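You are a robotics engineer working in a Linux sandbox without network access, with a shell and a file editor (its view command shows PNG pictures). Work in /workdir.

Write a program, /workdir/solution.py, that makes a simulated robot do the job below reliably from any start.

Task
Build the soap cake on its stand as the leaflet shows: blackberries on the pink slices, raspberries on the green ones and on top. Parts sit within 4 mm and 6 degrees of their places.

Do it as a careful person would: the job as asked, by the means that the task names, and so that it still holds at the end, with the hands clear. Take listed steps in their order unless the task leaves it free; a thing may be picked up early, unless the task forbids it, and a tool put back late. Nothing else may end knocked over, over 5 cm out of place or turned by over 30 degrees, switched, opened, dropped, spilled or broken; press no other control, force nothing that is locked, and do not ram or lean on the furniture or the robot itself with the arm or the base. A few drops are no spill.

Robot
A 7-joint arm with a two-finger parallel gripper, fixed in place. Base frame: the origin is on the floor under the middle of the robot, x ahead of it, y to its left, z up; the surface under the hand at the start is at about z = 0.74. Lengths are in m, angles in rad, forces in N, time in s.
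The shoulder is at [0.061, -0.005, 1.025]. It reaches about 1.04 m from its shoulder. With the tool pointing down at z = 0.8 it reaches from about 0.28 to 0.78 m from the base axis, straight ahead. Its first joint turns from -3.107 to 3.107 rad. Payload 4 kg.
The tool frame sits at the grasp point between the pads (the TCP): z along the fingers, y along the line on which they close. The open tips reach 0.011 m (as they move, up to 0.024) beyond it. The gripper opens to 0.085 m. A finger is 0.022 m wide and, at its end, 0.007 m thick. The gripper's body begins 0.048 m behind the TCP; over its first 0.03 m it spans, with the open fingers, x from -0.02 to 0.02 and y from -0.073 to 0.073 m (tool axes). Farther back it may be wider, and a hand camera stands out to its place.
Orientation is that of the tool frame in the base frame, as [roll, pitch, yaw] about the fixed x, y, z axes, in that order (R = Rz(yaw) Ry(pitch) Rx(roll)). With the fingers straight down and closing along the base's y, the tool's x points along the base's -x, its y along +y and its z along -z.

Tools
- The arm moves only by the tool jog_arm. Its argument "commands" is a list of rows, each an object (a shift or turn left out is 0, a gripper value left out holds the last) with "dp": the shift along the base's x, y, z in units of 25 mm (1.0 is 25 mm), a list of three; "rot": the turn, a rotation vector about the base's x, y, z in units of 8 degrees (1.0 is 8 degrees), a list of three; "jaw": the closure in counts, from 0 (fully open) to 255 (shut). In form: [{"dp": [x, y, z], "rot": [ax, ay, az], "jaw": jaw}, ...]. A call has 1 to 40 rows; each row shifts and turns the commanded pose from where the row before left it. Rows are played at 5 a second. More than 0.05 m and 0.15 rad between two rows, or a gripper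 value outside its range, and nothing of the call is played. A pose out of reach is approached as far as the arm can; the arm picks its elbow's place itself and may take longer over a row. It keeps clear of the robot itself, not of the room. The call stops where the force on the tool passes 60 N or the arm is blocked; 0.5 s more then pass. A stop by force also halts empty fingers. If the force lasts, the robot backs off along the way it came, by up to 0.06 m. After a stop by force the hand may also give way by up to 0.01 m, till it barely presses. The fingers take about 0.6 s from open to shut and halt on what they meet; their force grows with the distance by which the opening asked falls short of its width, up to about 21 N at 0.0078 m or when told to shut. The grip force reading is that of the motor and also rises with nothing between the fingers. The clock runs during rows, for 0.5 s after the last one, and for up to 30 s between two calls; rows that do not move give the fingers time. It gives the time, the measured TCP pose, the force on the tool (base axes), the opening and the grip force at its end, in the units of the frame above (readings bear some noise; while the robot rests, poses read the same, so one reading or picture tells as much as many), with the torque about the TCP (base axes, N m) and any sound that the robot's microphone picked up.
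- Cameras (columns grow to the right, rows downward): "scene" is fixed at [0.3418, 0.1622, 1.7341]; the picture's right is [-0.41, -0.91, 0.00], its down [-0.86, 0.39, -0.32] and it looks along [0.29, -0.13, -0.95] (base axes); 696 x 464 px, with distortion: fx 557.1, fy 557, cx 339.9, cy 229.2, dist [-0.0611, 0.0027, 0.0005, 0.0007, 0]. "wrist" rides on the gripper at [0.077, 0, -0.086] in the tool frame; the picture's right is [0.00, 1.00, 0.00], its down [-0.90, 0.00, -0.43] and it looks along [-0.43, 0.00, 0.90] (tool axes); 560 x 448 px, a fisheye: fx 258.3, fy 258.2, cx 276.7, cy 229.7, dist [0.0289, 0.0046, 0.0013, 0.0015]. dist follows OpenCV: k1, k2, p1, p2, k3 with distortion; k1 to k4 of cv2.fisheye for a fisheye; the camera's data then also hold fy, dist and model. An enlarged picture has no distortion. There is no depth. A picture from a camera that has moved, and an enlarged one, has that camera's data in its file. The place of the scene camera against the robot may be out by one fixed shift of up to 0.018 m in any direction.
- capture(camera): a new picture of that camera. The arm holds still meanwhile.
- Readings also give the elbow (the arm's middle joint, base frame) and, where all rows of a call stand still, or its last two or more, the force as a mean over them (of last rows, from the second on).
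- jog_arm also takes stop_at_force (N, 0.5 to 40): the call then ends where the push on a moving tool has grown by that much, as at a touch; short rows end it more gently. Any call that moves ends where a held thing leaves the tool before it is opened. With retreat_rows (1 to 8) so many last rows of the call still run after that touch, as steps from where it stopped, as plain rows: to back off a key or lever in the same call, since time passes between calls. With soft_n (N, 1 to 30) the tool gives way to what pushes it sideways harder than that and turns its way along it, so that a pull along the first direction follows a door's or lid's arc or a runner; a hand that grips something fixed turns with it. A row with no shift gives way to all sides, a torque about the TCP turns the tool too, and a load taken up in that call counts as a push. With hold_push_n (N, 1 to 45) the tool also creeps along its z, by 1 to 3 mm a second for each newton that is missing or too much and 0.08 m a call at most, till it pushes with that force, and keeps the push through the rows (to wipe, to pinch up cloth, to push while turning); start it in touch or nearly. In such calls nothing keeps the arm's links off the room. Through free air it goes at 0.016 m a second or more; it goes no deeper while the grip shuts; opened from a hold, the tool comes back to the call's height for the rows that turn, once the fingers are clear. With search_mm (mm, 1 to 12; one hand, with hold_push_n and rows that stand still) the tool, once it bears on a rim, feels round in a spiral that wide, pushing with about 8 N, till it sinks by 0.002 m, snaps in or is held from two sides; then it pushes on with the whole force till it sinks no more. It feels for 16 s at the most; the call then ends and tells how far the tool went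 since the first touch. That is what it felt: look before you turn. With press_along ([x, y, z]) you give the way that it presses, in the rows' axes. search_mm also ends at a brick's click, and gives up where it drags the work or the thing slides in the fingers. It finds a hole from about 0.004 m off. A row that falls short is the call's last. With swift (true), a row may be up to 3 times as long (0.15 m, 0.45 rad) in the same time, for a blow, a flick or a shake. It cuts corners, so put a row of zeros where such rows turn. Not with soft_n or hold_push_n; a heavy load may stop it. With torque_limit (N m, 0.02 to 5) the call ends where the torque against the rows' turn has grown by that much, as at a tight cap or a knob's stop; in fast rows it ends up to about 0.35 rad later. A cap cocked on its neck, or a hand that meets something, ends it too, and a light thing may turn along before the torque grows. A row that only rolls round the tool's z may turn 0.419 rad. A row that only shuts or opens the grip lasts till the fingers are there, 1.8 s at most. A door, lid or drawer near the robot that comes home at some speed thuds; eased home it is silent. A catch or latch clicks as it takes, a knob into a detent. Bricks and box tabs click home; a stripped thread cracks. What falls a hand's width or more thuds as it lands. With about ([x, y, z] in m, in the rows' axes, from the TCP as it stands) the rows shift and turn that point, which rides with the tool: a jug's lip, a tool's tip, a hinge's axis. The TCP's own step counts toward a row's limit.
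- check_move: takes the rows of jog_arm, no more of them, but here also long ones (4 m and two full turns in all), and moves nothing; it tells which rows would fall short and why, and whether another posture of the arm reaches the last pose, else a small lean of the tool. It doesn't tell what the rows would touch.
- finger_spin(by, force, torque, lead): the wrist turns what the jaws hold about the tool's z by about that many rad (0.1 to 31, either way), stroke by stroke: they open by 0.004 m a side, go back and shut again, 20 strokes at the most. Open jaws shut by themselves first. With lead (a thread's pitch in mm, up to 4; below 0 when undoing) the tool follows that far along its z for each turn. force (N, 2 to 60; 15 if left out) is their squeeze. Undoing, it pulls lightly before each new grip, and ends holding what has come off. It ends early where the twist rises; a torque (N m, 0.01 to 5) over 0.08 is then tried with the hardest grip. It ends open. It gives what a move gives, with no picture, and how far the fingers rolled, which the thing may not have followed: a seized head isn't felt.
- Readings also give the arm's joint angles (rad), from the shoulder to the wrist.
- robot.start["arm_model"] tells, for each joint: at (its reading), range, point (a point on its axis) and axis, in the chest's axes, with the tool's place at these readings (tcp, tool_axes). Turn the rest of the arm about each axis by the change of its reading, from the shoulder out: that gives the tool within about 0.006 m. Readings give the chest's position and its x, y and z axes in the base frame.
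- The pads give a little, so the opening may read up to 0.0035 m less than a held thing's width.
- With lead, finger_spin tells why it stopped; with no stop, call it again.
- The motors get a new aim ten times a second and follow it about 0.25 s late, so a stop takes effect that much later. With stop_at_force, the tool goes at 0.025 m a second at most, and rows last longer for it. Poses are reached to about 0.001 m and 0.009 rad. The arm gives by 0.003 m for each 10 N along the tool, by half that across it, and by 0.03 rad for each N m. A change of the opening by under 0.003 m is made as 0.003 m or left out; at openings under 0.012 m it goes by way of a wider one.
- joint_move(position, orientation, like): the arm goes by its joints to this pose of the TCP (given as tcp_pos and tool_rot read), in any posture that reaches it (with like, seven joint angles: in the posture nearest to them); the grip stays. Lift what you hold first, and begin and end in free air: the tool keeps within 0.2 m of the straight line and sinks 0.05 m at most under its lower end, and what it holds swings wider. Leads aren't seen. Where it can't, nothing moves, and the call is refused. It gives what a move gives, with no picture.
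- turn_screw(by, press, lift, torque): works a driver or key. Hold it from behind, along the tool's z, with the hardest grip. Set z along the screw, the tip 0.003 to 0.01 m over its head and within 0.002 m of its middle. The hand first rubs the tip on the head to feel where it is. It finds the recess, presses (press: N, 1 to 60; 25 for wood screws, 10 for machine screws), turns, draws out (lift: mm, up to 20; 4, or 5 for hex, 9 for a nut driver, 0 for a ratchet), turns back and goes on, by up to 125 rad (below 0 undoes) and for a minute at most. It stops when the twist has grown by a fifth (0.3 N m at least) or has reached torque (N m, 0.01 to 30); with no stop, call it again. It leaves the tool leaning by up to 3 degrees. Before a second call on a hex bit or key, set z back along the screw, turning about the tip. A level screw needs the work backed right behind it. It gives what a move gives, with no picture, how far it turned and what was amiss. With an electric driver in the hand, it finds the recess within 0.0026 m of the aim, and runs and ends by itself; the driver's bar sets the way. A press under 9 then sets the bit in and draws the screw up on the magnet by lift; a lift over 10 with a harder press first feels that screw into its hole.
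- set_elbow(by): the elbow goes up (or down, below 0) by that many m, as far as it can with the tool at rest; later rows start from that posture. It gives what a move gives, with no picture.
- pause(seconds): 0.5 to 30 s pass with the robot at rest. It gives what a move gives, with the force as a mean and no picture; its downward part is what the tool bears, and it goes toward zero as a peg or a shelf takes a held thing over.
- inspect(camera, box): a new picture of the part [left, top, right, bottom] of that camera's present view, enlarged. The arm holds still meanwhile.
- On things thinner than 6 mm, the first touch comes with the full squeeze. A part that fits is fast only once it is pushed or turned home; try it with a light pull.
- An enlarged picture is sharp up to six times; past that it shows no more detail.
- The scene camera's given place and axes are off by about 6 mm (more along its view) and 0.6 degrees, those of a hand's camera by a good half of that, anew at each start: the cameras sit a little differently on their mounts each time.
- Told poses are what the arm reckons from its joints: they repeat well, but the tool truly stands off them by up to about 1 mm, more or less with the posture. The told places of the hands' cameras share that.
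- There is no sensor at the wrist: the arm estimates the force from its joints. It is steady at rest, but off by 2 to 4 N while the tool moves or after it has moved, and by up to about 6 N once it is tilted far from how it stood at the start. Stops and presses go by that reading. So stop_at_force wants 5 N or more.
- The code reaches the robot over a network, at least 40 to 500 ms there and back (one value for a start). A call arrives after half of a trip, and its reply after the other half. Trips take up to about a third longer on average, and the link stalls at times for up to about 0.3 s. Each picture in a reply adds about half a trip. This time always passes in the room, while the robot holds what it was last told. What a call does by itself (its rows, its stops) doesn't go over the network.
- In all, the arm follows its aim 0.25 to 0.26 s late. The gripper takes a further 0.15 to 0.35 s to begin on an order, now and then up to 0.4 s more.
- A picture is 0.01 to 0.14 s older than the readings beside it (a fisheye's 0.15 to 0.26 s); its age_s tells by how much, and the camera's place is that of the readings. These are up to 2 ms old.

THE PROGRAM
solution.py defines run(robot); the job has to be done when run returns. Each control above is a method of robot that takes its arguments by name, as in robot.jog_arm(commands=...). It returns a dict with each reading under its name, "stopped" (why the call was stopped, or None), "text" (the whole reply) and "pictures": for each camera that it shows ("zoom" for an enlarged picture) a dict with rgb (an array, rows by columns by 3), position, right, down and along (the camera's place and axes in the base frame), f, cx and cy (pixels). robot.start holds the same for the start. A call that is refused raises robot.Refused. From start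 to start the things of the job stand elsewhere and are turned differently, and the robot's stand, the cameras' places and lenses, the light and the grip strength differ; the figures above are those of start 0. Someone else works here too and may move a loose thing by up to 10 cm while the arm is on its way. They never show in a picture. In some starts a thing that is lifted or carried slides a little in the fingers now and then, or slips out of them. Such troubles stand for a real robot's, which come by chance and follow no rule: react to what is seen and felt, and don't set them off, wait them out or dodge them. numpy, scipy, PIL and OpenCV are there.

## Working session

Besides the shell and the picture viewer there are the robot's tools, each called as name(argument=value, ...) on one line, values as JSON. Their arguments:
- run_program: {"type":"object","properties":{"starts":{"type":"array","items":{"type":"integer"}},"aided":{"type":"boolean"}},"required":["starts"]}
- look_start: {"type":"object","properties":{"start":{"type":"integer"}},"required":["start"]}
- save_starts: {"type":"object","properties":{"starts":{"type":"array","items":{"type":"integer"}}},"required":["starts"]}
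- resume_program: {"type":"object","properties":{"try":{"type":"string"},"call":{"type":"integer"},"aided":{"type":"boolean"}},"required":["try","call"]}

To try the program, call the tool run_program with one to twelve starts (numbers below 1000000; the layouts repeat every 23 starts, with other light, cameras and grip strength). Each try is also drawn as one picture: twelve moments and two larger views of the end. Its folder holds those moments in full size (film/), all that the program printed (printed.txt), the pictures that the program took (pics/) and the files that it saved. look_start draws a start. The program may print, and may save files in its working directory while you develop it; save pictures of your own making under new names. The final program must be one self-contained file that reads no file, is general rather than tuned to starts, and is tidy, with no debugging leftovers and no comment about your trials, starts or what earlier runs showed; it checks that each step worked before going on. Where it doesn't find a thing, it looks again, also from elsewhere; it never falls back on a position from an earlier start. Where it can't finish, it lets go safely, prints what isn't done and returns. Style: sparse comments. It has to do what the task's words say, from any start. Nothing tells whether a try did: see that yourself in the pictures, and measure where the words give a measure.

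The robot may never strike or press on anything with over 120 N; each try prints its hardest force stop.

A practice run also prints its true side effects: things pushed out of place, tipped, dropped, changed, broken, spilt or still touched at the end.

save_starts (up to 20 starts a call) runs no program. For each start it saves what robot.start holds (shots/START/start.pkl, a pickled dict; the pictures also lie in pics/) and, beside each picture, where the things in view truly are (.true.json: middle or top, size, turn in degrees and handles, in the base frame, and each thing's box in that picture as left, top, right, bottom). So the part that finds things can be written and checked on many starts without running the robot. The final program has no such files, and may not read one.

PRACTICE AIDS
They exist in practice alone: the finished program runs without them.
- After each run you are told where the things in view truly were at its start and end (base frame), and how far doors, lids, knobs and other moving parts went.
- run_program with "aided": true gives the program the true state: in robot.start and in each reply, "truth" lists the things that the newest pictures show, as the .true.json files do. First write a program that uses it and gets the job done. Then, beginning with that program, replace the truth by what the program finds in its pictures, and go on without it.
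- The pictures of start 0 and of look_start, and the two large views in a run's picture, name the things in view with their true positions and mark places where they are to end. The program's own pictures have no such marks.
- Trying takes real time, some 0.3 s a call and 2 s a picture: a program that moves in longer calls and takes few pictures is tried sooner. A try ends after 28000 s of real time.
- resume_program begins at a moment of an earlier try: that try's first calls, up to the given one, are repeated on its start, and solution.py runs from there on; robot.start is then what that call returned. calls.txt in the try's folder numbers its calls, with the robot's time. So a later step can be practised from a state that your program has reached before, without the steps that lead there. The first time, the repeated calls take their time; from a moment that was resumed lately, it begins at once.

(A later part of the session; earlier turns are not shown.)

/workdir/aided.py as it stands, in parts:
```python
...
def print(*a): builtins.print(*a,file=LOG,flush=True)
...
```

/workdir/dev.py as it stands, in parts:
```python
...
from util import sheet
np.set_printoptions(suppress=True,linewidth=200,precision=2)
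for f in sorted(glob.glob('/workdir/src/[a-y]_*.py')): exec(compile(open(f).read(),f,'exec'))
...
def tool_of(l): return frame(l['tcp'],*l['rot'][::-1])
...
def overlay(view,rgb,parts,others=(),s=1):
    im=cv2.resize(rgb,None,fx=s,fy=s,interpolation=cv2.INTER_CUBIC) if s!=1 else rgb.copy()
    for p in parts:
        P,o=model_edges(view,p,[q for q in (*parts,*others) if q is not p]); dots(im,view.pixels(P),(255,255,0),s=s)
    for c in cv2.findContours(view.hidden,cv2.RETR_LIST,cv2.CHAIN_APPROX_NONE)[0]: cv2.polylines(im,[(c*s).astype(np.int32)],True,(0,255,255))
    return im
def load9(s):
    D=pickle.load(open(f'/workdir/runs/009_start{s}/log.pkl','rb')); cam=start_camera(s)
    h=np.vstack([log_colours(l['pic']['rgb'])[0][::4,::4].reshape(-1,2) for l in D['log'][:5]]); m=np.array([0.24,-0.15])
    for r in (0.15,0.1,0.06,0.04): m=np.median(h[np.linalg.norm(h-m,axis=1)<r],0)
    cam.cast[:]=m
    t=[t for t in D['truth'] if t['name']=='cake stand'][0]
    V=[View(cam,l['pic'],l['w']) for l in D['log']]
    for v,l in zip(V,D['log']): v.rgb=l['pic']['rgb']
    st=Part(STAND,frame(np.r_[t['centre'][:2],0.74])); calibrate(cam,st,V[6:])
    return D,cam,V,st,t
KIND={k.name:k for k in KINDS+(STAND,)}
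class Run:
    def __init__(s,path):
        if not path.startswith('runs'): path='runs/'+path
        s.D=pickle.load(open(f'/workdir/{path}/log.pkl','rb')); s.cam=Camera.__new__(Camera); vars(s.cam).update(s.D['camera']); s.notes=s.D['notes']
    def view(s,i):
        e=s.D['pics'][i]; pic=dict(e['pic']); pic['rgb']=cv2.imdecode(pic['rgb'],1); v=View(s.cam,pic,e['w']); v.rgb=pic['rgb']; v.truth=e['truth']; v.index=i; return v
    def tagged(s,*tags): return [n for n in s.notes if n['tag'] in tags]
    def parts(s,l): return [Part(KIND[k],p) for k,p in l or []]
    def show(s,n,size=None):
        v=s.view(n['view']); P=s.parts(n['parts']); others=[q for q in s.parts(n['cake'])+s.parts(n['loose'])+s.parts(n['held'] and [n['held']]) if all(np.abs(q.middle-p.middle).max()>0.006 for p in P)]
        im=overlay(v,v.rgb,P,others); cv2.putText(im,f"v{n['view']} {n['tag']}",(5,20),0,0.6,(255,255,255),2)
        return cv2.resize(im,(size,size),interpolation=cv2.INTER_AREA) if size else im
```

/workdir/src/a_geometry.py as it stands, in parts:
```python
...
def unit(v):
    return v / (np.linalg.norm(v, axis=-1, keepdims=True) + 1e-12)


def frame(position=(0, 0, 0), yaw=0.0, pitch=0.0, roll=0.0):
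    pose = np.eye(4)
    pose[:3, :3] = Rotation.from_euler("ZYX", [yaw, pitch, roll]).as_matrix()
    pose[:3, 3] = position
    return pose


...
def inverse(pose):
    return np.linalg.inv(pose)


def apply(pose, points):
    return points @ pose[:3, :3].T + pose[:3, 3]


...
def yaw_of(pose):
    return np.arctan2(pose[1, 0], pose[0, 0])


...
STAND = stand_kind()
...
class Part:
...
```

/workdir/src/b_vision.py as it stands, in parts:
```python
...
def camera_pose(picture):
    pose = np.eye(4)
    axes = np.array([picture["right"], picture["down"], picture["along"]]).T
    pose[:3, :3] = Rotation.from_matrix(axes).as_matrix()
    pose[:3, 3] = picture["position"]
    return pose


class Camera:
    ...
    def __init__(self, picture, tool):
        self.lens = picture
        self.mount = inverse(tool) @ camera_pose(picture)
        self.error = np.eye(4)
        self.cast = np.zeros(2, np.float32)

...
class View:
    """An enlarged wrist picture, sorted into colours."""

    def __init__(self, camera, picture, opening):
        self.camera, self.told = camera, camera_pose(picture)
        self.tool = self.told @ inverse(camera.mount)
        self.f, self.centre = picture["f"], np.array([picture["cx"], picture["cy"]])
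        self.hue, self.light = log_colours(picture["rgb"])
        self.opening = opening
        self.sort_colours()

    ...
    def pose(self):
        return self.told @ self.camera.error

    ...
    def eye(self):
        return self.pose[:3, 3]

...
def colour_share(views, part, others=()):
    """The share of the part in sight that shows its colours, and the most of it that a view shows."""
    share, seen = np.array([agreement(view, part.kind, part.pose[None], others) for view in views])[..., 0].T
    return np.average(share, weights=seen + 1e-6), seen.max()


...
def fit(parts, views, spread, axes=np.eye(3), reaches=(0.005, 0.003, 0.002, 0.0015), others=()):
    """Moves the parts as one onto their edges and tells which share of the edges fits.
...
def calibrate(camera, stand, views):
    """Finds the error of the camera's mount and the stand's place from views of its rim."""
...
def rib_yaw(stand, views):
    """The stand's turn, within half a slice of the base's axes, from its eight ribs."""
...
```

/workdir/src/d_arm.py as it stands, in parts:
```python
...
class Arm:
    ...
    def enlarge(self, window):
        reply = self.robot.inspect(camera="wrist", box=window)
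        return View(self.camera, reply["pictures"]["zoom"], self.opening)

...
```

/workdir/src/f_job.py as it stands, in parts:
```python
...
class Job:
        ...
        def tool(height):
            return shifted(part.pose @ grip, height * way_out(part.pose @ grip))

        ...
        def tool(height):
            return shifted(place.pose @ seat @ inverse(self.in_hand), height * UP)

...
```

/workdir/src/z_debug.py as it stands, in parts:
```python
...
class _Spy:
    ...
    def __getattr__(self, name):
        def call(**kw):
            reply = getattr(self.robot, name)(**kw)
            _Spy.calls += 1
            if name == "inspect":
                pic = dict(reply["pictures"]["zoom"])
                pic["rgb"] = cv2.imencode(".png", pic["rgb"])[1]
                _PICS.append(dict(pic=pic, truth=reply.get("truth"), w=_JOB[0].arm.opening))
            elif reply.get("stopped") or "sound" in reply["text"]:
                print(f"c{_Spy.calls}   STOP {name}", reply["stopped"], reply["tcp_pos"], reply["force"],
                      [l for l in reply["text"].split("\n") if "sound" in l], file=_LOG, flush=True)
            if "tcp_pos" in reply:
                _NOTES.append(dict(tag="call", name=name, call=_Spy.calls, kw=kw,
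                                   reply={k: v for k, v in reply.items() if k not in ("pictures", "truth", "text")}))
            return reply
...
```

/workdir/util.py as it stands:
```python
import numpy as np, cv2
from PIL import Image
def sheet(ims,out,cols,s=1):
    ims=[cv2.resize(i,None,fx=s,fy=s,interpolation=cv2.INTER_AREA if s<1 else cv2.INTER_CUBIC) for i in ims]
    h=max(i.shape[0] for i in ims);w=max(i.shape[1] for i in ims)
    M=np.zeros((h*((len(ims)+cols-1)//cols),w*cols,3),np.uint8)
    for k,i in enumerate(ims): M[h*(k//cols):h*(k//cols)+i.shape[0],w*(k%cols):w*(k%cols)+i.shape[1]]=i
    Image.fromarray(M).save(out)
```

run_program(starts=[1,2,3,4,5,6], aided=true)

```text
start 1: the program ran to its end; ended at 4110 s after 2436 calls; force stops 0; side effects: none; picture: runs/011_start1/film.png
truly, at the start (base frame, m): cake stand middle [0.56, 0.041, 0.766], turned -91.0 degrees; pink cake slice middle [0.534, 0.314, 0.771], turned 90.0 degrees; soap blackberry middle [0.724, 0.34, 0.754], turned -90.0 degrees; green cake slice middle [0.631, 0.314, 0.771], turned 90.0 degrees; big soap raspberry middle [0.724, 0.24, 0.754], turned -90.0 degrees; pink cake slice middle [0.413, -0.263, 0.771], turned -105.0 degrees; soap blackberry middle [0.724, 0.29, 0.754], turned -90.0 degrees; green cake slice middle [0.531, -0.193, 0.771], turned 75.0 degrees; big soap raspberry middle [0.724, 0.19, 0.754], turned -90.0 degrees; pink cake slice middle [0.507, -0.288, 0.771], turned -105.0 degrees; soap blackberry middle [0.628, -0.192, 0.754], turned -105.0 degrees; green cake slice middle [0.438, -0.169, 0.771], turned 75.0 degrees; big soap raspberry middle [0.603, -0.288, 0.754], turned -105.0 degrees; pink cake slice middle [0.631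, 0.216, 0.771], turned -90.0 degrees; soap blackberry middle [0.615, -0.24, 0.754], turned -105.0 degrees; green cake slice middle [0.534, 0.216, 0.771], turned -90.0 degrees
truly, at the end (base frame, m): cake stand middle [0.56, 0.041, 0.766], turned -91.0 degrees; pink cake slice middle [0.562, 0.098, 0.813], turned 89.0 degrees; soap blackberry middle [0.725, 0.341, 0.754], turned -90.0 degrees; green cake slice middle [0.632, 0.314, 0.771], turned 90.0 degrees; big soap raspberry middle [0.725, 0.241, 0.754], turned -90.0 degrees; pink cake slice middle [0.505, 0.042, 0.813], turned 179.0 degrees; soap blackberry middle [0.725, 0.291, 0.754], turned -90.0 degrees; green cake slice middle [0.601, 0.081, 0.813], turned 44.0 degrees; big soap raspberry middle [0.725, 0.191, 0.754], turned -90.0 degrees; pink cake slice middle [0.618, 0.041, 0.813], turned -1.0 degrees; soap blackberry middle [0.628, -0.192, 0.754], turned -105.0 degrees; green cake slice middle [0.438, -0.169, 0.771], turned 75.0 degrees; big soap raspberry middle [0.603, -0.288, 0.754], turned -105.0 degrees; pink cake slice middle [0.56, -0.014, 0.813], turned -91.0 degrees; soap blackberry middle [0.615, -0.24, 0.754], turned -105.0 degrees; green cake slice middle [0.539, 0.239, 0.771], turned 20.0 degrees
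Not done: too many tries

start 2: the program ran to its end; ended at 2072 s after 1189 calls; force stops 0; side effects: none; picture: runs/011_start2/film.png
truly, at the start (base frame, m): cake stand middle [0.598, 0.02, 0.766], turned -90.0 degrees; pink cake slice middle [0.504, 0.323, 0.771], turned 90.0 degrees; soap blackberry middle [0.694, 0.349, 0.754], turned -90.0 degrees; green cake slice middle [0.601, 0.323, 0.771], turned 90.0 degrees; big soap raspberry middle [0.694, 0.249, 0.754], turned -90.0 degrees; pink cake slice middle [0.475, -0.286, 0.771], turned -89.0 degrees; soap blackberry middle [0.694, 0.299, 0.754], turned -90.0 degrees; green cake slice middle [0.57, -0.187, 0.771], turned 91.0 degrees; big soap raspberry middle [0.694, 0.199, 0.754], turned -90.0 degrees; pink cake slice middle [0.572, -0.284, 0.771], turned -89.0 degrees; soap blackberry middle [0.662, -0.159, 0.754], turned -89.0 degrees; green cake slice middle [0.473, -0.189, 0.771], turned 91.0 degrees; big soap raspberry middle [0.664, -0.259, 0.754], turned -89.0 degrees; pink cake slice middle [0.601, 0.225, 0.771], turned -90.0 degrees; soap blackberry middle [0.663, -0.209, 0.754], turned -89.0 degrees; green cake slice middle [0.504, 0.225, 0.771], turned -90.0 degrees
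truly, at the end (base frame, m): cake stand middle [0.598, 0.02, 0.766], turned -90.0 degrees; pink cake slice middle [0.599, 0.078, 0.813], turned 90.0 degrees; soap blackberry middle [0.694, 0.349, 0.754], turned -90.0 degrees; green cake slice middle [0.557, -0.021, 0.813], turned -135.0 degrees; big soap raspberry middle [0.694, 0.249, 0.754], turned -90.0 degrees; pink cake slice middle [0.54, 0.019, 0.816], turned -180.0 degrees; soap blackberry middle [0.694, 0.299, 0.754], turned -90.0 degrees; green cake slice middle [0.637, 0.06, 0.813], turned 45.0 degrees; big soap raspberry middle [0.694, 0.199, 0.754], turned -90.0 degrees; pink cake slice middle [0.654, 0.02, 0.813], turned 1.0 degrees; soap blackberry middle [0.662, -0.159, 0.754], turned -89.0 degrees; green cake slice middle [0.558, 0.059, 0.813], turned 135.0 degrees; big soap raspberry middle [0.664, -0.259, 0.754], turned -89.0 degrees; pink cake slice middle [0.598, -0.037, 0.813], turned -90.0 degrees; soap blackberry middle [0.663, -0.209, 0.754], turned -89.0 degrees; green cake slice middle [0.638, -0.021, 0.813], turned -45.0 degrees
Not done: no tier can be taken

start 3: the program ran to its end; ended at 765 s after 365 calls; force stops 0; side effects: none; picture: runs/011_start3/film.png
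truly, at the start (base frame, m): cake stand middle [0.594, 0.13, 0.766], turned -90.0 degrees; pink cake slice middle [0.489, 0.42, 0.771], turned 85.0 degrees; soap blackberry middle [0.68, 0.429, 0.754], turned -95.0 degrees; green cake slice middle [0.585, 0.411, 0.771], turned 85.0 degrees; big soap raspberry middle [0.671, 0.329, 0.754], turned -95.0 degrees; pink cake slice middle [0.518, -0.143, 0.771], turned -92.0 degrees; soap blackberry middle [0.676, 0.379, 0.754], turned -95.0 degrees; green cake slice middle [0.618, -0.049, 0.771], turned 88.0 degrees; big soap raspberry middle [0.667, 0.28, 0.754], turned -95.0 degrees; pink cake slice middle [0.615, -0.147, 0.771], turned -92.0 degrees; soap blackberry middle [0.712, -0.027, 0.754], turned -92.0 degrees; green cake slice middle [0.522, -0.045, 0.771], turned 88.0 degrees; big soap raspberry middle [0.708, -0.127, 0.754], turned -92.0 degrees; pink cake slice middle [0.576, 0.314, 0.771], turned -95.0 degrees; soap blackberry middle [0.71, -0.077, 0.754], turned -92.0 degrees; green cake slice middle [0.48, 0.323, 0.771], turned -95.0 degrees
truly, at the end (base frame, m): cake stand middle [0.594, 0.13, 0.766], turned -90.0 degrees; pink cake slice middle [0.593, 0.188, 0.813], turned 89.0 degrees; soap blackberry middle [0.68, 0.429, 0.754], turned -95.0 degrees; green cake slice middle [0.633, 0.17, 0.813], turned 45.0 degrees; big soap raspberry middle [0.671, 0.329, 0.754], turned -95.0 degrees; pink cake slice middle [0.537, 0.13, 0.813], turned 179.0 degrees; soap blackberry middle [0.676, 0.379, 0.754], turned -95.0 degrees; green cake slice middle [0.633, 0.091, 0.813], turned -45.0 degrees; big soap raspberry middle [0.667, 0.28, 0.754], turned -95.0 degrees; pink cake slice middle [0.652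, 0.13, 0.813], turned -1.0 degrees; soap blackberry middle [0.712, -0.027, 0.754], turned -92.0 degrees; green cake slice middle [0.553, 0.171, 0.813], turned 135.0 degrees; big soap raspberry middle [0.708, -0.127, 0.754], turned -92.0 degrees; pink cake slice middle [0.594, 0.074, 0.813], turned -90.0 degrees; soap blackberry middle [0.71, -0.077, 0.754], turned -92.0 degrees; green cake slice middle [0.553, 0.09, 0.813], turned -135.0 degrees
Not done: no tier can be taken

start 4: the program ran to its end; ended at 1181 s after 642 calls; force stops 0; side effects: none; picture: runs/011_start4/film.png
truly, at the start (base frame, m): cake stand middle [0.558, 0.027, 0.766], turned -93.0 degrees; pink cake slice middle [0.51, 0.302, 0.771], turned 96.0 degrees; soap blackberry middle [0.696, 0.346, 0.754], turned -84.0 degrees; green cake slice middle [0.606, 0.311, 0.771], turned 96.0 degrees; big soap raspberry middle [0.706, 0.247, 0.754], turned -84.0 degrees; pink cake slice middle [0.471, -0.26, 0.771], turned -100.0 degrees; soap blackberry middle [0.701, 0.296, 0.754], turned -84.0 degrees; green cake slice middle [0.583, -0.181, 0.771], turned 80.0 degrees; big soap raspberry middle [0.711, 0.197, 0.754], turned -84.0 degrees; pink cake slice middle [0.566, -0.277, 0.771], turned -100.0 degrees; soap blackberry middle [0.679, -0.172, 0.754], turned -100.0 degrees; green cake slice middle [0.488, -0.164, 0.771], turned 80.0 degrees; big soap raspberry middle [0.662, -0.27, 0.754], turned -100.0 degrees; pink cake slice middle [0.616, 0.214, 0.771], turned -84.0 degrees; soap blackberry middle [0.671, -0.221, 0.754], turned -100.0 degrees; green cake slice middle [0.519, 0.205, 0.771], turned -84.0 degrees
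truly, at the end (base frame, m): cake stand middle [0.558, 0.027, 0.766], turned -93.0 degrees; pink cake slice middle [0.561, 0.083, 0.813], turned 86.0 degrees; soap blackberry middle [0.5, 0.029, 0.843], turned -172.0 degrees; green cake slice middle [0.599, 0.063, 0.813], turned 42.0 degrees; big soap raspberry middle [0.514, -0.014, 0.844], turned -52.0 degrees; pink cake slice middle [0.613, 0.023, 0.813], turned -3.0 degrees; soap blackberry middle [0.554, -0.032, 0.844], turned -67.0 degrees; green cake slice middle [0.519, 0.069, 0.813], turned 131.0 degrees; big soap raspberry middle [0.517, 0.07, 0.844], turned 161.0 degrees; pink cake slice middle [0.5, 0.029, 0.813], turned 177.0 degrees; soap blackberry middle [0.614, 0.022, 0.844], turned -10.0 degrees; green cake slice middle [0.595, -0.015, 0.813], turned -48.0 degrees; big soap raspberry middle [0.599, 0.063, 0.844], turned -2.0 degrees; pink cake slice middle [0.554, -0.03, 0.813], turned -93.0 degrees; soap blackberry middle [0.56, 0.084, 0.844], turned -111.0 degrees; green cake slice middle [0.514, -0.011, 0.813], turned -138.0 degrees
Not done: no raspberry can be taken

start 5: the program ran to its end; ended at 1747 s after 1077 calls; force stops 0; side effects: none; picture: runs/011_start5/film.png
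truly, at the start (base frame, m): cake stand middle [0.573, 0.144, 0.766], turned -88.0 degrees; pink cake slice middle [0.465, 0.417, 0.771], turned 89.0 degrees; soap blackberry middle [0.655, 0.441, 0.754], turned -91.0 degrees; green cake slice middle [0.562, 0.416, 0.771], turned 89.0 degrees; big soap raspberry middle [0.653, 0.341, 0.754], turned -91.0 degrees; pink cake slice middle [0.522, -0.179, 0.771], turned -92.0 degrees; soap blackberry middle [0.654, 0.391, 0.754], turned -91.0 degrees; green cake slice middle [0.623, -0.085, 0.771], turned 88.0 degrees; big soap raspberry middle [0.653, 0.291, 0.754], turned -91.0 degrees; pink cake slice middle [0.619, -0.183, 0.771], turned -92.0 degrees; soap blackberry middle [0.717, -0.063, 0.754], turned -92.0 degrees; green cake slice middle [0.526, -0.081, 0.771], turned 88.0 degrees; big soap raspberry middle [0.713, -0.163, 0.754], turned -92.0 degrees; pink cake slice middle [0.56, 0.319, 0.771], turned -91.0 degrees; soap blackberry middle [0.715, -0.113, 0.754], turned -92.0 degrees; green cake slice middle [0.463, 0.32, 0.771], turned -91.0 degrees
truly, at the end (base frame, m): cake stand middle [0.573, 0.144, 0.766], turned -88.0 degrees; pink cake slice middle [0.571, 0.202, 0.813], turned 93.0 degrees; soap blackberry middle [0.655, 0.441, 0.754], turned -91.0 degrees; green cake slice middle [0.534, 0.103, 0.813], turned -133.0 degrees; big soap raspberry middle [0.653, 0.341, 0.754], turned -91.0 degrees; pink cake slice middle [0.516, 0.142, 0.813], turned -178.0 degrees; soap blackberry middle [0.654, 0.391, 0.754], turned -91.0 degrees; green cake slice middle [0.611, 0.185, 0.813], turned 47.0 degrees; big soap raspberry middle [0.653, 0.291, 0.754], turned -91.0 degrees; pink cake slice middle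 [0.574, 0.088, 0.816], turned -88.0 degrees; soap blackberry middle [0.717, -0.063, 0.754], turned -92.0 degrees; green cake slice middle [0.531, 0.183, 0.813], turned 137.0 degrees; big soap raspberry middle [0.713, -0.163, 0.754], turned -92.0 degrees; pink cake slice middle [0.629, 0.146, 0.813], turned 2.0 degrees; soap blackberry middle [0.715, -0.113, 0.754], turned -92.0 degrees; green cake slice middle [0.614, 0.106, 0.813], turned -43.0 degrees
Not done: no tier can be taken

start 6: the program ran to its end; ended at 924 s after 458 calls; force stops 0; side effects: none; picture: runs/011_start6/film.png
truly, at the start (base frame, m): cake stand middle [0.605, 0.03, 0.766], turned -90.0 degrees; pink cake slice middle [0.534, 0.314, 0.771], turned 90.0 degrees; soap blackberry middle [0.724, 0.34, 0.754], turned -90.0 degrees; green cake slice middle [0.631, 0.314, 0.771], turned 90.0 degrees; big soap raspberry middle [0.724, 0.24, 0.754], turned -90.0 degrees; pink cake slice middle [0.506, -0.257, 0.771], turned -93.0 degrees; soap blackberry middle [0.724, 0.29, 0.754], turned -90.0 degrees; green cake slice middle [0.608, -0.165, 0.771], turned 87.0 degrees; big soap raspberry middle [0.724, 0.19, 0.754], turned -90.0 degrees; pink cake slice middle [0.603, -0.262, 0.771], turned -93.0 degrees; soap blackberry middle [0.702, -0.143, 0.754], turned -93.0 degrees; green cake slice middle [0.511, -0.16, 0.771], turned 87.0 degrees; big soap raspberry middle [0.697, -0.243, 0.754], turned -93.0 degrees; pink cake slice middle [0.631, 0.216, 0.771], turned -90.0 degrees; soap blackberry middle [0.7, -0.193, 0.754], turned -93.0 degrees; green cake slice middle [0.534, 0.216, 0.771], turned -90.0 degrees
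truly, at the end (base frame, m): cake stand middle [0.605, 0.03, 0.766], turned -90.0 degrees; pink cake slice middle [0.605, 0.088, 0.813], turned 90.0 degrees; soap blackberry middle [0.724, 0.34, 0.754], turned -90.0 degrees; green cake slice middle [0.645, -0.009, 0.813], turned -45.0 degrees; big soap raspberry middle [0.724, 0.24, 0.754], turned -90.0 degrees; pink cake slice middle [0.606, -0.026, 0.813], turned -90.0 degrees; soap blackberry middle [0.724, 0.29, 0.754], turned -90.0 degrees; green cake slice middle [0.645, 0.071, 0.813], turned 45.0 degrees; big soap raspberry middle [0.724, 0.19, 0.754], turned -90.0 degrees; pink cake slice middle [0.661, 0.03, 0.813], turned 0.0 degrees; soap blackberry middle [0.702, -0.143, 0.754], turned -93.0 degrees; green cake slice middle [0.565, 0.071, 0.813], turned 135.0 degrees; big soap raspberry middle [0.697, -0.243, 0.754], turned -93.0 degrees; pink cake slice middle [0.548, 0.031, 0.813], turned 180.0 degrees; soap blackberry middle [0.7, -0.193, 0.754], turned -93.0 degrees; green cake slice middle [0.566, -0.009, 0.813], turned -135.0 degrees
Not done: no tier can be taken
```

```bash
cd /workdir; cat > ev.sh <<'E'
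#!/bin/bash
# events of runs
for d in "$@"; do echo "== $d: $(tail -1 runs/$d/log.txt)"; grep -E "surprise|misplaced|aside|locate|stuck|bad grip|Error|sound|left the|blocked|passed" runs/$d/log.txt | sed -e 's/; the commanded pose.*got//' -e 's/  */ /g' | cut -c1-${W:-130} | head -${N:-10}; done
E
chmod +x ev.sh; N=9 ./ev.sh 011_start{1..6}
```

```text
== 011_start1: calls 2436 pics 527 cpu 110 sim 4109.3
c168 aside green slice [540.6, 240.0, 772.2] tilt=0.10
c206 aside green slice [540.0, 240.0, 771.5] tilt=0.13
c243 aside green slice [540.4, 240.1, 771.9] tilt=0.0794
c278 aside green slice [540.1, 240.5, 771.8] tilt=0.08838
c310 aside green slice [540.9, 239.6, 771.5] tilt=0.18
c355 aside green slice [540.9, 239.7, 771.5] tilt=0.22
c386 aside green slice [540.2, 240.0, 771.4] tilt=0.27
c426 aside green slice [540.1, 240.8, 771.6] tilt=0.28
c464 aside green slice [540.8, 240.8, 771.7] tilt=0.33
== 011_start2: calls 1189 pics 274 cpu 67 sim 2071.7
c93 aside pink slice [420.5, -60.6, 765.8] tilt=0.41
c130 aside pink slice [420.3, 79.6, 768.5] tilt=0.36
c165 aside pink slice [419.8, 79.3, 766.4] tilt=0.30
c205 aside pink slice [420.5, 80.2, 766.5] tilt=0.21
c244 aside pink slice [420.3, 79.9, 766.2] tilt=0.17
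c283 aside pink slice [420.5, 80.0, 766.5] tilt=0.0779
c317 aside pink slice [420.0, 80.5, 766.2] tilt=0.23
c350 aside pink slice [419.9, 79.7, 766.2] tilt=0.40
c385 aside pink slice [420.5, 80.2, 766.7] tilt=0.16
== 011_start3: calls 365 pics 98 cpu 26 sim 764.0
c119 aside pink slice [420.4, 200.3, 766.3] tilt=0.10
c152 surprise why=the green slice is not where it was
c181 aside green slice [420.1, 200.0, 766.0] tilt=0.27
c302 aside core [560.3, -59.8, 782.6] tilt=0.16
c361 misplaced v94 tier [593.6, 132.2, 870.0] used=0.84
c361 stuck why=no tier can be taken
== 011_start4: calls 642 pics 175 cpu 66 sim 1180.2
c119 aside pink slice [420.2, 240.0, 769.2] tilt=0.31
c206 aside green slice [600.0, 280.1, 769.1] tilt=0.04311
c266 STOP jog_arm stopped in row 4: the held thing left the tool; the commanded pose is now the measured one [0.4894, -0.1606, 0.8
c266 surprise why=the green slice slipped out of the fingers
c294 locate v72 green slice [491.6, -169.1, 770.2] match=0.59 tilt=7.21
c305 locate v75 green slice [492.0, -176.5, 771.9] match=0.95 tilt=0.33
c364 misplaced v91 core [554.7, 28.6, 822.1] used=0.80
c399 surprise why=the tier is not where it was
c427 misplaced v110 tier [553.7, 26.5, 870.6] used=0.77
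== 011_start5: calls 1077 pics 245 cpu 62 sim 1746.2
c36 STOP jog_arm stopped in row 5: the held thing left the tool; the commanded pose is now the measured one [0.4764, 0.3945, 0.855
c36 surprise why=the pink slice slipped out of the fingers
c59 locate v17 pink slice [451.5, 410.8, 771.0] match=0.49 tilt=10.09
c69 locate v20 pink slice [457.2, 408.8, 771.3] match=0.83 tilt=0.25
c137 aside pink slice [560.5, -300.4, 768.3] tilt=0.23
c209 aside pink slice [420.2, 40.7, 769.0] tilt=0.24
c240 misplaced v58 pink slice [573.1, 89.4, 816.5] used=0.85
c288 aside pink slice [540.5, -300.8, 767.2] tilt=0.39
c328 aside pink slice [540.2, -299.1, 767.1] tilt=0.49
== 011_start6: calls 458 pics 118 cpu 33 sim 923.0
c58 aside pink slice [419.6, 100.4, 767.5] tilt=0.12
c106 aside pink slice [421.1, 260.2, 767.4] tilt=0.19
c156 STOP jog_arm stopped in row 4: the held thing left the tool; the commanded pose is now the measured one [0.4255, 0.2516, 0.85
c156 surprise why=the pink slice slipped out of the fingers
c282 aside green slice [420.7, 100.4, 767.0] tilt=0.15
c326 STOP jog_arm stopped in row 9: the held thing left the tool; the commanded pose is now the measured one [0.6345, 0.2216, 0.85
c326 surprise why=the green slice slipped out of the fingers
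c401 misplaced v98 core [604.2, 32.6, 821.4] used=0.78
c454 misplaced v114 tier [605.0, 34.0, 870.2] used=0.91
```

```bash
cd /workdir && f(){ awk -v a=$2 -v b=$3 '{c=substr($1,2)+0; if(c>=a&&c<=b)print}' runs/$1/log.txt | grep -v -E " sight |measure.*n=3" | sed -e 's/stopped in row \([0-9]*\): the force on the tool changed.*got/r\1/' -e 's/  */ /g' | cut -c1-150; }; declare -f f > f.sh; f 011_start1 135 206; echo; f 011_start2 60 130
```

```text
c136 cake v38 stand [562.0, 43.0, 766.0] edges=0.87 shift=[-0.2 0.0 -0.0]
c136 measure v38 green slice [602.3, 81.7, 813.2] n=1 edges=1.00 share=0.98 seen=0.79 miss=[-0.2 0.1 0.2] angle=0.38
c145 gripped opening=0.0525 slack=[-0.4 0.5 0.6] lean=0
c147 held v42 green slice [601.3, 2.2, 873.5] edges=0.98 share=0.94 free=1.81 shift=[-1.7 0.4 -1.3] pitch=0.19
c147 cake v42 stand [563.0, 42.7, 766.0] edges=0.81 shift=[1.0 -0.3 -0.0]
c153 STOP jog_arm r8 [0.6028, 0.0039, 0.8546] [0.3, 0.1, 0.8] []
c153 put short=[-0.2 -0.1 23.6] entry=47.25
c155 held v43 green slice [602.4, 2.6, 871.9] edges=0.97 share=0.94 free=1.73 shift=[-0.0 0.0 -0.0] pitch=-0.09486
c155 cake v43 stand [562.8, 42.8, 766.0] edges=0.80 shift=[-0.2 0.1 -0.0]
c157 STOP jog_arm r8 [0.6032, 0.0043, 0.8546] [-0.6, 0.9, 1.0] []
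c157 put short=[0.4 0.2 23.6] entry=47.25
c159 held v44 green slice [602.7, 3.6, 872.2] edges=0.97 share=0.94 free=1.84 shift=[0.0 -0.0 -0.0] pitch=-0.04075
c159 cake v44 stand [562.5, 42.9, 766.0] edges=0.82 shift=[-0.3 0.1 0.0]
c161 STOP jog_arm r8 [0.6025, 0.0042, 0.8546] [-0.3, 0.3, 1.2] []
c161 put short=[0.0 0.0 23.6] entry=47.25
c164 held v45 green slice [540.7, 241.5, 841.5] edges=0.96 share=0.95 free=1.50 shift=[0.0 0.1 0.0] pitch=0.00723
c168 aside green slice [540.6, 240.0, 772.2] tilt=0.10
c177 gripped opening=0.0525 slack=[0.6 -0.4 0.3] lean=0
c179 held v49 green slice [602.2, 2.1, 872.2] edges=0.99 share=0.94 free=1.21 shift=[-0.9 0.4 -0.7] pitch=0.0792
c179 cake v49 stand [562.8, 42.9, 766.0] edges=0.82 shift=[0.3 0.0 0.0]
c183 STOP jog_arm r6 [0.6014, 0.0033, 0.8361] [0.0, 0.3, 0.0] []
c183 put short=[-0.1 0.3 4.8] entry=47.25
c185 held v50 green slice [602.8, 4.3, 871.3] edges=0.96 share=0.96 free=1.28 shift=[-0.0 0.0 -0.0] pitch=0.07835
c185 cake v50 stand [562.8, 43.0, 766.0] edges=0.82 shift=[-0.0 0.1 0.0]
c194 STOP jog_arm r5 [0.6019, 0.0029, 0.836] [-1.2, 0.2, 0.6] []
c194 put short=[0.4 -0.3 4.7] entry=47.25
c196 held v51 green slice [603.0, 4.1, 871.4] edges=0.96 share=0.95 free=1.23 shift=[0.0 0.0 0.0] pitch=0.10
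c196 cake v51 stand [562.7, 43.3, 766.0] edges=0.79 shift=[-0.1 0.3 -0.0]
c199 STOP jog_arm r5 [0.6022, 0.0037, 0.8358] [-1.7, 0.7, 0.9] []
c199 put short=[0.8 0.2 4.5] entry=47.25
c202 held v52 green slice [540.2, 241.0, 841.1] edges=0.97 share=0.96 free=0.79 shift=[-0.0 0.1 -0.0] pitch=-0.006587
c204 STOP jog_arm r7 [0.5393, 0.2402, 0.7898] [0.0, 0.4, 0.6] []
c206 aside green slice [540.0, 240.0, 771.5] tilt=0.13

c67 gripped opening=0.0524 slack=[-0.1 -0.7 0.8] lean=0
c69 held v23 pink slice [652.5, 19.1, 832.8] edges=0.98 share=0.95 free=-0.25 shift=[1.7 -0.3 1.3] pitch=1.24
c69 cake v23 stand [597.0, 17.9, 766.0] edges=0.79 shift=[0.8 -0.4 -0.0]
c74 put short=[0.3 0.3 2.6] entry=9.00
c76 held v24 pink slice [653.0, 16.3, 831.2] edges=0.99 share=0.95 free=-0.25 shift=[-0.0 0.0 -0.0] pitch=0.12
c76 cake v24 stand [597.3, 18.1, 766.0] edges=0.76 shift=[0.3 0.2 -0.0]
c79 put short=[0.6 0.5 2.5] entry=9.00
c81 held v25 pink slice [653.6, 16.0, 830.4] edges=0.98 share=0.96 free=-0.26 shift=[0.0 0.0 0.0] pitch=0.004727
c81 cake v25 stand [597.3, 17.9, 766.0] edges=0.83 shift=[-0.0 -0.2 -0.0]
c85 put short=[-0.3 0.3 2.7] entry=9.00
c89 held v26 pink slice [417.6, -59.5, 836.7] edges=0.97 share=0.96 free=-0.27 shift=[-0.1 -0.2 -0.1] pitch=-0.61
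c91 STOP jog_arm r7 [0.42, -0.0592, 0.7865] [-0.5, -2.3, 0.8] []
c93 aside pink slice [420.5, -60.6, 765.8] tilt=0.41
c102 gripped opening=0.0524 slack=[0.2 0.1 0.3] lean=0
c104 held v30 pink slice [652.3, 18.8, 832.9] edges=0.97 share=0.95 free=2.12 shift=[1.9 -0.6 1.4] pitch=-1.12
c104 cake v30 stand [597.1, 18.3, 766.0] edges=0.80 shift=[-0.2 0.4 -0.0]
c107 STOP jog_arm r6 [0.6542, 0.0162, 0.8378] [-0.1, -0.4, 0.5] []
c107 put short=[0.4 0.1 4.4] entry=9.00
c109 held v31 pink slice [653.5, 16.8, 834.3] edges=0.98 share=0.94 free=2.05 shift=[-0.1 -0.1 -0.1] pitch=-0.68
c109 cake v31 stand [597.3, 17.7, 766.0] edges=0.80 shift=[0.1 -0.6 -0.0]
c116 STOP jog_arm r5 [0.6541, 0.0149, 0.8381] [0.7, 0.3, 0.2] []
c116 put short=[0.1 -0.4 4.8] entry=9.00
c118 held v32 pink slice [652.8, 16.7, 834.1] edges=0.99 share=0.95 free=1.98 shift=[-0.0 -0.0 -0.0] pitch=-0.27
c118 cake v32 stand [597.3, 18.0, 766.0] edges=0.81 shift=[0.0 0.3 0.0]
c122 STOP jog_arm r5 [0.6544, 0.0165, 0.8379] [-0.6, 1.2, -0.1] []
c122 put short=[0.4 0.9 4.6] entry=9.00
c126 held v33 pink slice [419.6, 78.2, 837.3] edges=0.91 share=0.97 free=2.06 shift=[-0.1 -0.1 -0.1] pitch=-0.84
c128 STOP jog_arm r5 [0.4222, 0.0772, 0.7886] [0.4, 1.2, 0.9] []
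c130 aside pink slice [420.3, 79.6, 768.5] tilt=0.36
```

```bash
cd /workdir && cat > t4.py <<'E'
from dev import *
for s in sys.argv[1:]:
    R=Run(s); print(s,'cam error',R.cam.error[:3,3]*1000,np.degrees(Rotation.from_matrix(R.cam.error[:3,:3]).as_rotvec()), [(n['values']) for n in R.tagged('calibrated')])
    last=None; k=0
    for n in R.tagged('sight','held'):
        if 'slice' not in n['parts'][0][0]: continue
        if n['tag']=='sight': last=n; continue
        if last is None: continue
        out=[]
        for m in (last,n):
            v=R.view(m['view']); p=R.parts(m['parts'])[0]
            t=min([t for t in v.truth if 'slice' in t['name']],key=lambda t:np.linalg.norm(np.array(t['centre'])-p.middle))
            A=v.tool[:3,:3]; q=Part(p.kind,p.pose); fit([q],[v],np.array([0.004]*3+[0.03]*3))
            out.append(f"{m['tag']} v{m['view']} est {apply(inverse(v.tool),p.middle)*1000} free {apply(inverse(v.tool),q.middle)*1000} true {apply(inverse(v.tool),np.array(t['centre']))*1000}")
        print(*out); last=None; k+=1
        if k>6: break
E
sed -i 's/precision=2/precision=1/' dev.py; python t4.py 011_start1 011_start2 011_start5
```

```text
011_start1 cam error [ 1.8 -2.1 -1.7] [-0.2  0.1 -0.1] [{'edges': np.float64(0.9946714031971581), 'yaw': np.float64(-1.2499999999999987)}]
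sight v12 est [-1.6  0.7 18.8] free [-1.6  0.7 18.8] true [-3.2  2.  18.8] held v13 est [-1.1  0.4 18.2] free [-1.6  0.1 19.2] true [-3.   1.3 18.7]
sight v17 est [-1.9  1.1 18.2] free [-1.9  1.1 18.1] true [-3.6  2.8 18.2] held v18 est [-1.6  0.5 17.6] free [-2.1  0.6 18.6] true [-4.7  1.4 18.5]
sight v23 est [-1.2  0.9 19.4] free [-1.3  0.9 19.6] true [-2.8  2.2 19.4] held v24 est [-1.9  0.3 16.7] free [-2.6  0.7 18.1] true [-4.1 -1.2 17.4]
sight v28 est [-2.   1.2 17.8] free [-2.2  1.2 18.2] true [-3.6  2.2 17.8] held v29 est [-1.9  0.4 17.6] free [-2.4  0.6 18.6] true [-2.1  1.2 18. ]
sight v36 est [-1.9  1.3 18.3] free [-2.1  1.3 18.7] true [-4.3  2.2 18.3] held v37 est [-1.1  0.5 18.2] free [-1.9 -0.1 18.9] true [-2.8  2.2 18.7]
sight v41 est [-2.6  1.6 18.9] free [-2.9  1.6 19.5] true [-4.3  3.  18.9] held v42 est [-2.1  0.4 18. ] free [-2.9  0.5 19.6] true [-5.3  0.3 18.5]
sight v48 est [-0.6 -0.3 18.6] free [-0.7 -0.3 18.8] true [-1.8 -1.8 18.6] held v49 est [-0.4  0.4 18.3] free [-0.9  0.5 19.4] true [-2.8 -0.3 18.5]
011_start2 cam error [ 1.6 -0.5  7.6] [-0.2  0.   0.1] [{'edges': np.float64(1.0), 'yaw': np.float64(0.25000000000000033)}]
sight v12 est [ 2.3 -1.8 18.7] free [ 2.4 -1.8 18.5] true [ 3.3 -2.2 18.7] held v13 est [ 1.9 -0.4 19.5] free [ 2.1 -0.4 19.1] true [ 3.  -1.6 18.8]
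sight v17 est [ 1.2 -1.5 19.2] free [ 1.2 -1.5 19.2] true [ 2.3 -2.6 19.2] held v18 est [ 0.8 -1.  19.5] free [ 1.  -1.  19.1] true [ 2.1 -1.8 18.4]
sight v22 est [ 1.8 -2.1 19.8] free [ 1.7 -2.1 19.9] true [ 2.8 -3.4 19.8] held v23 est [ 1.5 -0.3 20.8] free [ 1.7 -0.3 20.4] true [ 2.4  0.1 19.6]
sight v29 est [ 1.9 -1.7 19.6] free [ 1.8 -1.7 19.6] true [ 2.6 -3.2 19.6] held v30 est [ 2.1 -0.6 20.4] free [ 1.3 -0.3 22.3] true [ 1.3  0.1 21.3]
sight v36 est [ 0.8 -1.8 18.9] free [ 0.7 -1.7 18.9] true [ 1.3 -2.4 18.9] held v37 est [ 0.9 -0.8 19.3] free [ 1.1 -0.8 18.9] true [ 2.  -0.2 18.6]
sight v43 est [ 1.3  0.7 19.1] free [ 1.2  0.7 19.3] true [ 1.7  1.7 19.1] held v44 est [ 1.1 -0.9 19.7] free [ 1.3 -0.8 19.4] true [ 1.7  0.2 18.9]
sight v50 est [ 0.6  1.  18.8] free [ 0.4  0.9 19.1] true [ 1.6  1.5 18.8] held v51 est [ 2.5 -0.8 21.3] free [ 2.7 -0.8 21. ] true [ 3.8  0.2 20.3]
011_start5 cam error [-0.5  1.1  7.3] [-0.1  0.   0.1] [{'edges': np.float64(1.0), 'yaw': np.float64(1.9999999999999996)}]
sight v25 est [ 2.   0.8 18.4] free [ 1.8  0.8 18.6] true [ 2.3  1.5 18.7] held v26 est [ 1.3 -0.2 19.8] free [ 1.7 -0.1 19. ] true [ 3.   0.5 18.8]
sight v31 est [ 3.1  0.  18.4] free [ 3.1  0.  18.3] true [ 4.   0.  18.4] held v32 est [ 0.7  0.4 19.3] free [ 0.2  0.5 20.3] true [ 1.1  1.4 19.3]
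sight v38 est [ 2.8  0.4 18.4] free [ 2.8  0.4 18.4] true [ 3.2  0.8 18.4] held v39 est [ 2.1  0.7 20.5] free [ 2.7  0.5 19. ] true [ 3.6  0.8 18.3]
sight v43 est [ 2.2  1.1 18.8] free [ 2.   1.1 19.3] true [ 2.1  2.1 18.8] held v44 est [ 1.8  0.6 20.2] free [ 2.2  0.6 19.3] true [ 1.4  0.9 18.9]
sight v48 est [ 3.2  0.2 18.8] free [ 3.   0.2 19. ] true [ 3.2  0.5 18.8] held v49 est [-1. -0. 18.] free [-1.7  0.4 19.6] true [-1.4 -1.3 19.2]
sight v55 est [ 1.7 -0.3 18.7] free [ 1.4 -0.3 19.2] true [ 2.1 -1.2 18.7] held v56 est [ 4.6  0.  22.3] free [ 5.1  0.1 21. ] true [ 4.3  1.3 20.5]
sight v63 est [ 3.2  0.7 18.4] free [ 2.6  0.7 19.6] true [ 3.3  1.7 18.8] held v64 est [ 1.5  0.6 20.3] free [ 1.6  0.5 20. ] true [ 3.   0.7 19.6]
```

```bash
cd /workdir && cat > t5.py <<'E'
from dev import *
np.set_printoptions(precision=2)
for s in sys.argv[1:]:
    R=Run(s); pose=None; E=[]
    for n in R.notes:
        if n['tag']=='call': pose=frame(n['reply']['tcp_pos'],*n['reply']['tool_rot'][::-1])
        elif n.get('view') and n['tag'] in ('sight','held') and len(E)<40:
            told=camera_pose(R.D['pics'][n['view']]['pic']); d=inverse(pose)@told@inverse(R.cam.mount)
            E.append(np.r_[d[:3,3]*1000,Rotation.from_matrix(d[:3,:3]).as_rotvec()*1000])
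    E=np.array(E); print(s,E.mean(0),E.std(0),R.cam.mount[:3,3]*1000)
    if s=='011_start1': print(E[:12])
E
python t5.py 010_start0 011_start{1..6}
```

```text
010_start0 [ 0.79  1.01  0.01 -2.47 -3.56 -0.28] [0.34 0.27 0.17 1.09 0.88 0.66] [ 76.4   -0.41 -86.2 ]
011_start1 [ 1.69 -0.48  0.12  0.54  2.26 -0.02] [0.47 0.78 0.21 0.96 0.66 0.84] [ 76.     0.38 -85.9 ]
[[ 1.7  -0.86 -0.07  1.91  1.57 -0.35]
 [ 2.05 -0.73  0.07  0.4   2.86  0.84]
 [ 2.14 -1.1   0.08  1.29  2.47  1.  ]
 [ 2.29 -1.12  0.18 -0.15  1.67 -0.34]
 [ 1.68 -0.7   0.24  1.66  2.6  -0.29]
 [ 1.91 -1.05  0.08  0.72  1.61 -1.2 ]
 [ 1.92 -1.16  0.03  0.28  2.95  1.47]
 [ 2.32 -0.75  0.2   1.12  2.06  0.42]
 [ 1.88 -0.94  0.26  2.1   2.29  0.17]
 [ 1.96 -1.15  0.19  0.55  2.44 -0.43]
 [ 1.96 -0.95 -0.07  0.77  2.3  -0.58]
 [ 2.06 -1.34  0.53  1.49  3.87  0.17]]
011_start2 [-1.36  0.72 -0.38  1.44 -1.81 -0.18] [0.33 0.9  0.29 1.11 1.39 0.87] [ 77.5  -0.9 -85.7]
011_start3 [-1.18 -0.83  0.13  1.6   0.58 -0.55] [0.46 0.3  0.21 0.88 0.64 0.53] [ 77.7    0.37 -86.2 ]
011_start4 [-1.41  0.04 -0.31  0.45 -3.19 -0.7 ] [0.51 0.58 0.23 1.06 1.03 0.56] [ 77.53  -0.11 -85.96]
011_start5 [-1.95 -0.45  0.15  0.11 -1.55 -0.14] [0.45 0.63 0.18 1.02 0.71 0.5 ] [ 77.9    0.26 -86.2 ]
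011_start6 [-0.71 -1.95  0.13 -0.01  1.13 -0.84] [0.53 0.43 0.23 0.85 0.72 0.58] [ 77.     1.27 -85.6 ]
```

```bash
cd /workdir && python - <<'E'
p='/workdir/src/b_vision.py'; s=open(p).read()
s=s.replace('''    def __init__(self, camera, picture, opening):
        self.camera, self.told = camera, camera_pose(picture)
        self.tool = self.told @ inverse(camera.mount)
''','''    def __init__(self, camera, picture, tool, opening):
        self.camera, self.tool = camera, tool
''')
s=s.replace('''        return self.told @ self.camera.error''','''        return self.tool @ self.camera.mount @ self.camera.error''')
open(p,'w').write(s)
p='/workdir/src/d_arm.py'; s=open(p).read()
s=s.replace('reply["pictures"]["zoom"], self.opening)','reply["pictures"]["zoom"], self.pose, self.opening)')
open(p,'w').write(s)
p='/workdir/dev.py'; s=open(p).read()
s=s.replace("V=[View(cam,l['pic'],l['w']) for","V=[View(cam,l['pic'],tool_of(l),l['w']) for")
s=s.replace("s.notes=s.D['notes']\n","""s.notes=s.D['notes']
        C={n['call']:n['reply'] for n in s.notes if n['tag']=='call'}; s.tools=[]; r=None
        for c in range(1,max(C)+3):
            if c in C: r=C[c]
            else: s.tools.append(frame(r['tcp_pos'],*r['tool_rot'][::-1]))
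    def recal(s):
        n=s.tagged('calibrated'); t=[t for t in s.view(5).truth or [] if t['name']=='cake stand']
        st=s.parts(n[0]['parts'])[0] if n else Part(STAND,frame(np.r_[t[0]['centre'][:2],0.74]))
        s.cam.error=np.eye(4); V=[s.view(i) for i in range(5,10)]; calibrate(s.cam,st,V); st.pose=frame(st.pose[:3,3],rib_yaw(st,V)); s.stand=st; s.tstand=t and t[0]; return s
""")
s=s.replace("v=View(s.cam,pic,e['w'])","v=View(s.cam,pic,s.tools[i],e['w'])")
open(p,'w').write(s)
p='/workdir/src/z_debug.py'; s=open(p).read()
s=s.replace('''            reply = getattr(self.robot, name)(**kw)
''','''            if _Spy.calls > 950:
                raise RuntimeError("too many calls")
            reply = getattr(self.robot, name)(**kw)
''')
open(p,'w').write(s)
E
cat > t4.py <<'E'
from dev import *
for s in sys.argv[1:]:
    R=Run(s).recal(); print(s,'cam error',R.cam.error[:3,3]*1000,'stand',(R.stand.pose[:3,3]-[*R.tstand['centre'][:2],0.74])*1000,np.degrees(yaw_of(R.stand.pose)).round(1),R.tstand['yaw'])
    last=None; E=[]
    for n in R.tagged('sight','held'):
        if 'slice' not in n['parts'][0][0]: continue
        if n['tag']=='sight': last=n; continue
        if last is None: continue
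        v=R.view(last['view']); p=R.parts(last['parts'])[0]; fit([p],[v],np.array([0.003,0.003,0,0,0,0.1])); a=apply(inverse(v.tool),p.middle)
        t=min([t for t in v.truth if 'slice' in t['name']],key=lambda t:np.linalg.norm(np.array(t['centre'])-p.middle)); e=(p.pose[:2,3]-t['centre'][:2])*1000
        fit([p],[v],np.array([0.004]*3+[0.03]*3)); b=apply(inverse(v.tool),p.middle)
        v=R.view(n['view']); q=R.parts(n['parts'])[0]; fit([q],[v],np.array([0.004,0.001,0.004,0,0.05,0]),v.tool[:3,:3]); c=apply(inverse(v.tool),q.middle)
        E.append(np.r_[e,(b-a)*1000,c[1]*1000]); last=None
        if len(E)>9: break
    print('   err vs truth, free-fixed, held y: mean',np.mean(E,0),'std',np.std(E,0))
E
python t4.py 010_start0 011_start{1..6}
```

```text
010_start0 cam error [ 1.3 -0.7 -4.2] stand [-0.3  0.4  0.1] -8.2 -98.0
   err vs truth, free-fixed, held y: mean [ 0.  -0.1 -0.1 -0.   0.2  0.2] std [0.3 0.3 0.1 0.  0.2 0.2]
011_start1 cam error [ 1.7 -2.4 -2.3] stand [0.2 0.6 0.3] -1.2 -91.0
   err vs truth, free-fixed, held y: mean [ 0.3  0.6 -0.   0.  -0.   0.2] std [0.4 0.6 0.1 0.  0.2 0.2]
011_start2 cam error [2.2 0.1 7.3] stand [-0.2  0.4  0.4] 0.3 -90.0
   err vs truth, free-fixed, held y: mean [ 0.1 -0.1 -0.   0.   0.   0. ] std [0.3 0.4 0.1 0.  0.2 0.2]
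011_start3 cam error [ 1.6 -2.4  2.3] stand [-0.2  0.2  0.3] -0.5 -90.0
   err vs truth, free-fixed, held y: mean [ 0.1  0.4 -0.   0.   0.1 -0.3] std [0.4 0.3 0.1 0.  0.1 0.2]
011_start4 cam error [ 2.4  0.2 -0.1] stand [-0.1 -0.2  0.3] -3.7 -93.0
   err vs truth, free-fixed, held y: mean [ 0.2 -0.1 -0.   0.  -0.  -0.1] std [0.6 0.4 0.1 0.  0.3 0.2]
011_start5 cam error [-0.9  2.1  7.5] stand [0.4 0.5 0.5] 2.0 -88.0
   err vs truth, free-fixed, held y: mean [ 0.3  0.3 -0.  -0.   0.   0.1] std [0.5 0.4 0.1 0.  0.4 0.2]
011_start6 cam error [-2.6 -0.4 -7.3] stand [ 0.2 -0.3  0. ] 0.0 -90.0
   err vs truth, free-fixed, held y: mean [-0.4 -0.1 -0.1 -0.   0.1  0.2] std [0.3 0.3 0.1 0.  0.2 0.2]
```

```bash
cd /workdir && cat > t6.py <<'E'
from dev import *
RUNS=[Run(s).recal() for s in '010_start0 011_start2 011_start3 011_start4 011_start5 011_start6'.split()]
C={}
for R in RUNS:
    for n in R.tagged('sight'):
        k=n['parts'][0][0]
        if 'slice' in k or n['values']['share']<0.7 or n['parts'][0][1][2,3]>0.75: continue
        C.setdefault(k,[])
        if sum(c[3] is R for c in C[k])<6: C[k].append((R.view(n['view']),n['parts'][0][1],[q for q in R.parts(n['loose'])+R.parts(n['cake']) if np.linalg.norm(q.pose-n['parts'][0][1])>0.003],R))
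def bias(kind,cases):
    E=[]
    for v,pose,others,R in cases:
        p=Part(kind,pose); fit([p],[v],np.array([0.003,0.003,0,0,0,0]),others=others); a=p.middle
        e=fit([p],[v],np.array([0.004,0.004,0.004,0,0,0]),others=others)
        E.append([(p.middle-a)@unit(a-v.eye)*1000/np.linalg.norm(a-v.eye)*0.11,e*100,colour_share([v],p,others)[0]*100])
    return np.array(E)
if __name__=='__main__':
  for k,c in C.items():
    E=bias(KIND[k],c); print(k,len(c),E.mean(0),E.std(0),E[:,0])
  ims=[]
  for k in ('core','tier'):
    for v,pose,others,R in C[k][1::4][:4]:
        p=Part(KIND[k],pose); fit([p],[v],np.array([0.003,0.003,0,0,0,0]),others=others); ims.append(overlay(v,v.rgb,[p],others)[60:500,60:500])
  sheet(ims,'tmp/a.png',4,0.9)
E
python t6.py
```

```text
core 21 [ 1.4 92.5 98.5] [0.2 2.2 1. ] [1.4 1.4 1.6 1.4 1.4 1.7 1.4 1.4 1.8 1.4 1.2 1.4 1.2 1.5 1.6 1.2 1.1 1.7 1.3 1.3 1.3]
tier 19 [ 1.4 93.4 91.9] [0.6 3.2 3. ] [0.6 1.4 2.1 0.5 1.2 2.1 1.  1.6 2.  0.4 1.2 1.7 2.3 0.6 1.  2.2 0.7 1.6 2. ]
blackberry 12 [-3.4 97.1 94.7] [1.1 3.1 4.1] [-4.  -3.5 -1.3 -3.5 -4.  -2.8 -4.4 -4.6 -1.2 -4.4 -3.9 -3.1]
raspberry 12 [-3.9 99.  92.5] [0.7 1.7 3.8] [-3.8 -4.3 -3.3 -3.7 -3.7 -2.1 -4.6 -4.8 -4.7 -4.2 -4.1 -3.7]
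```

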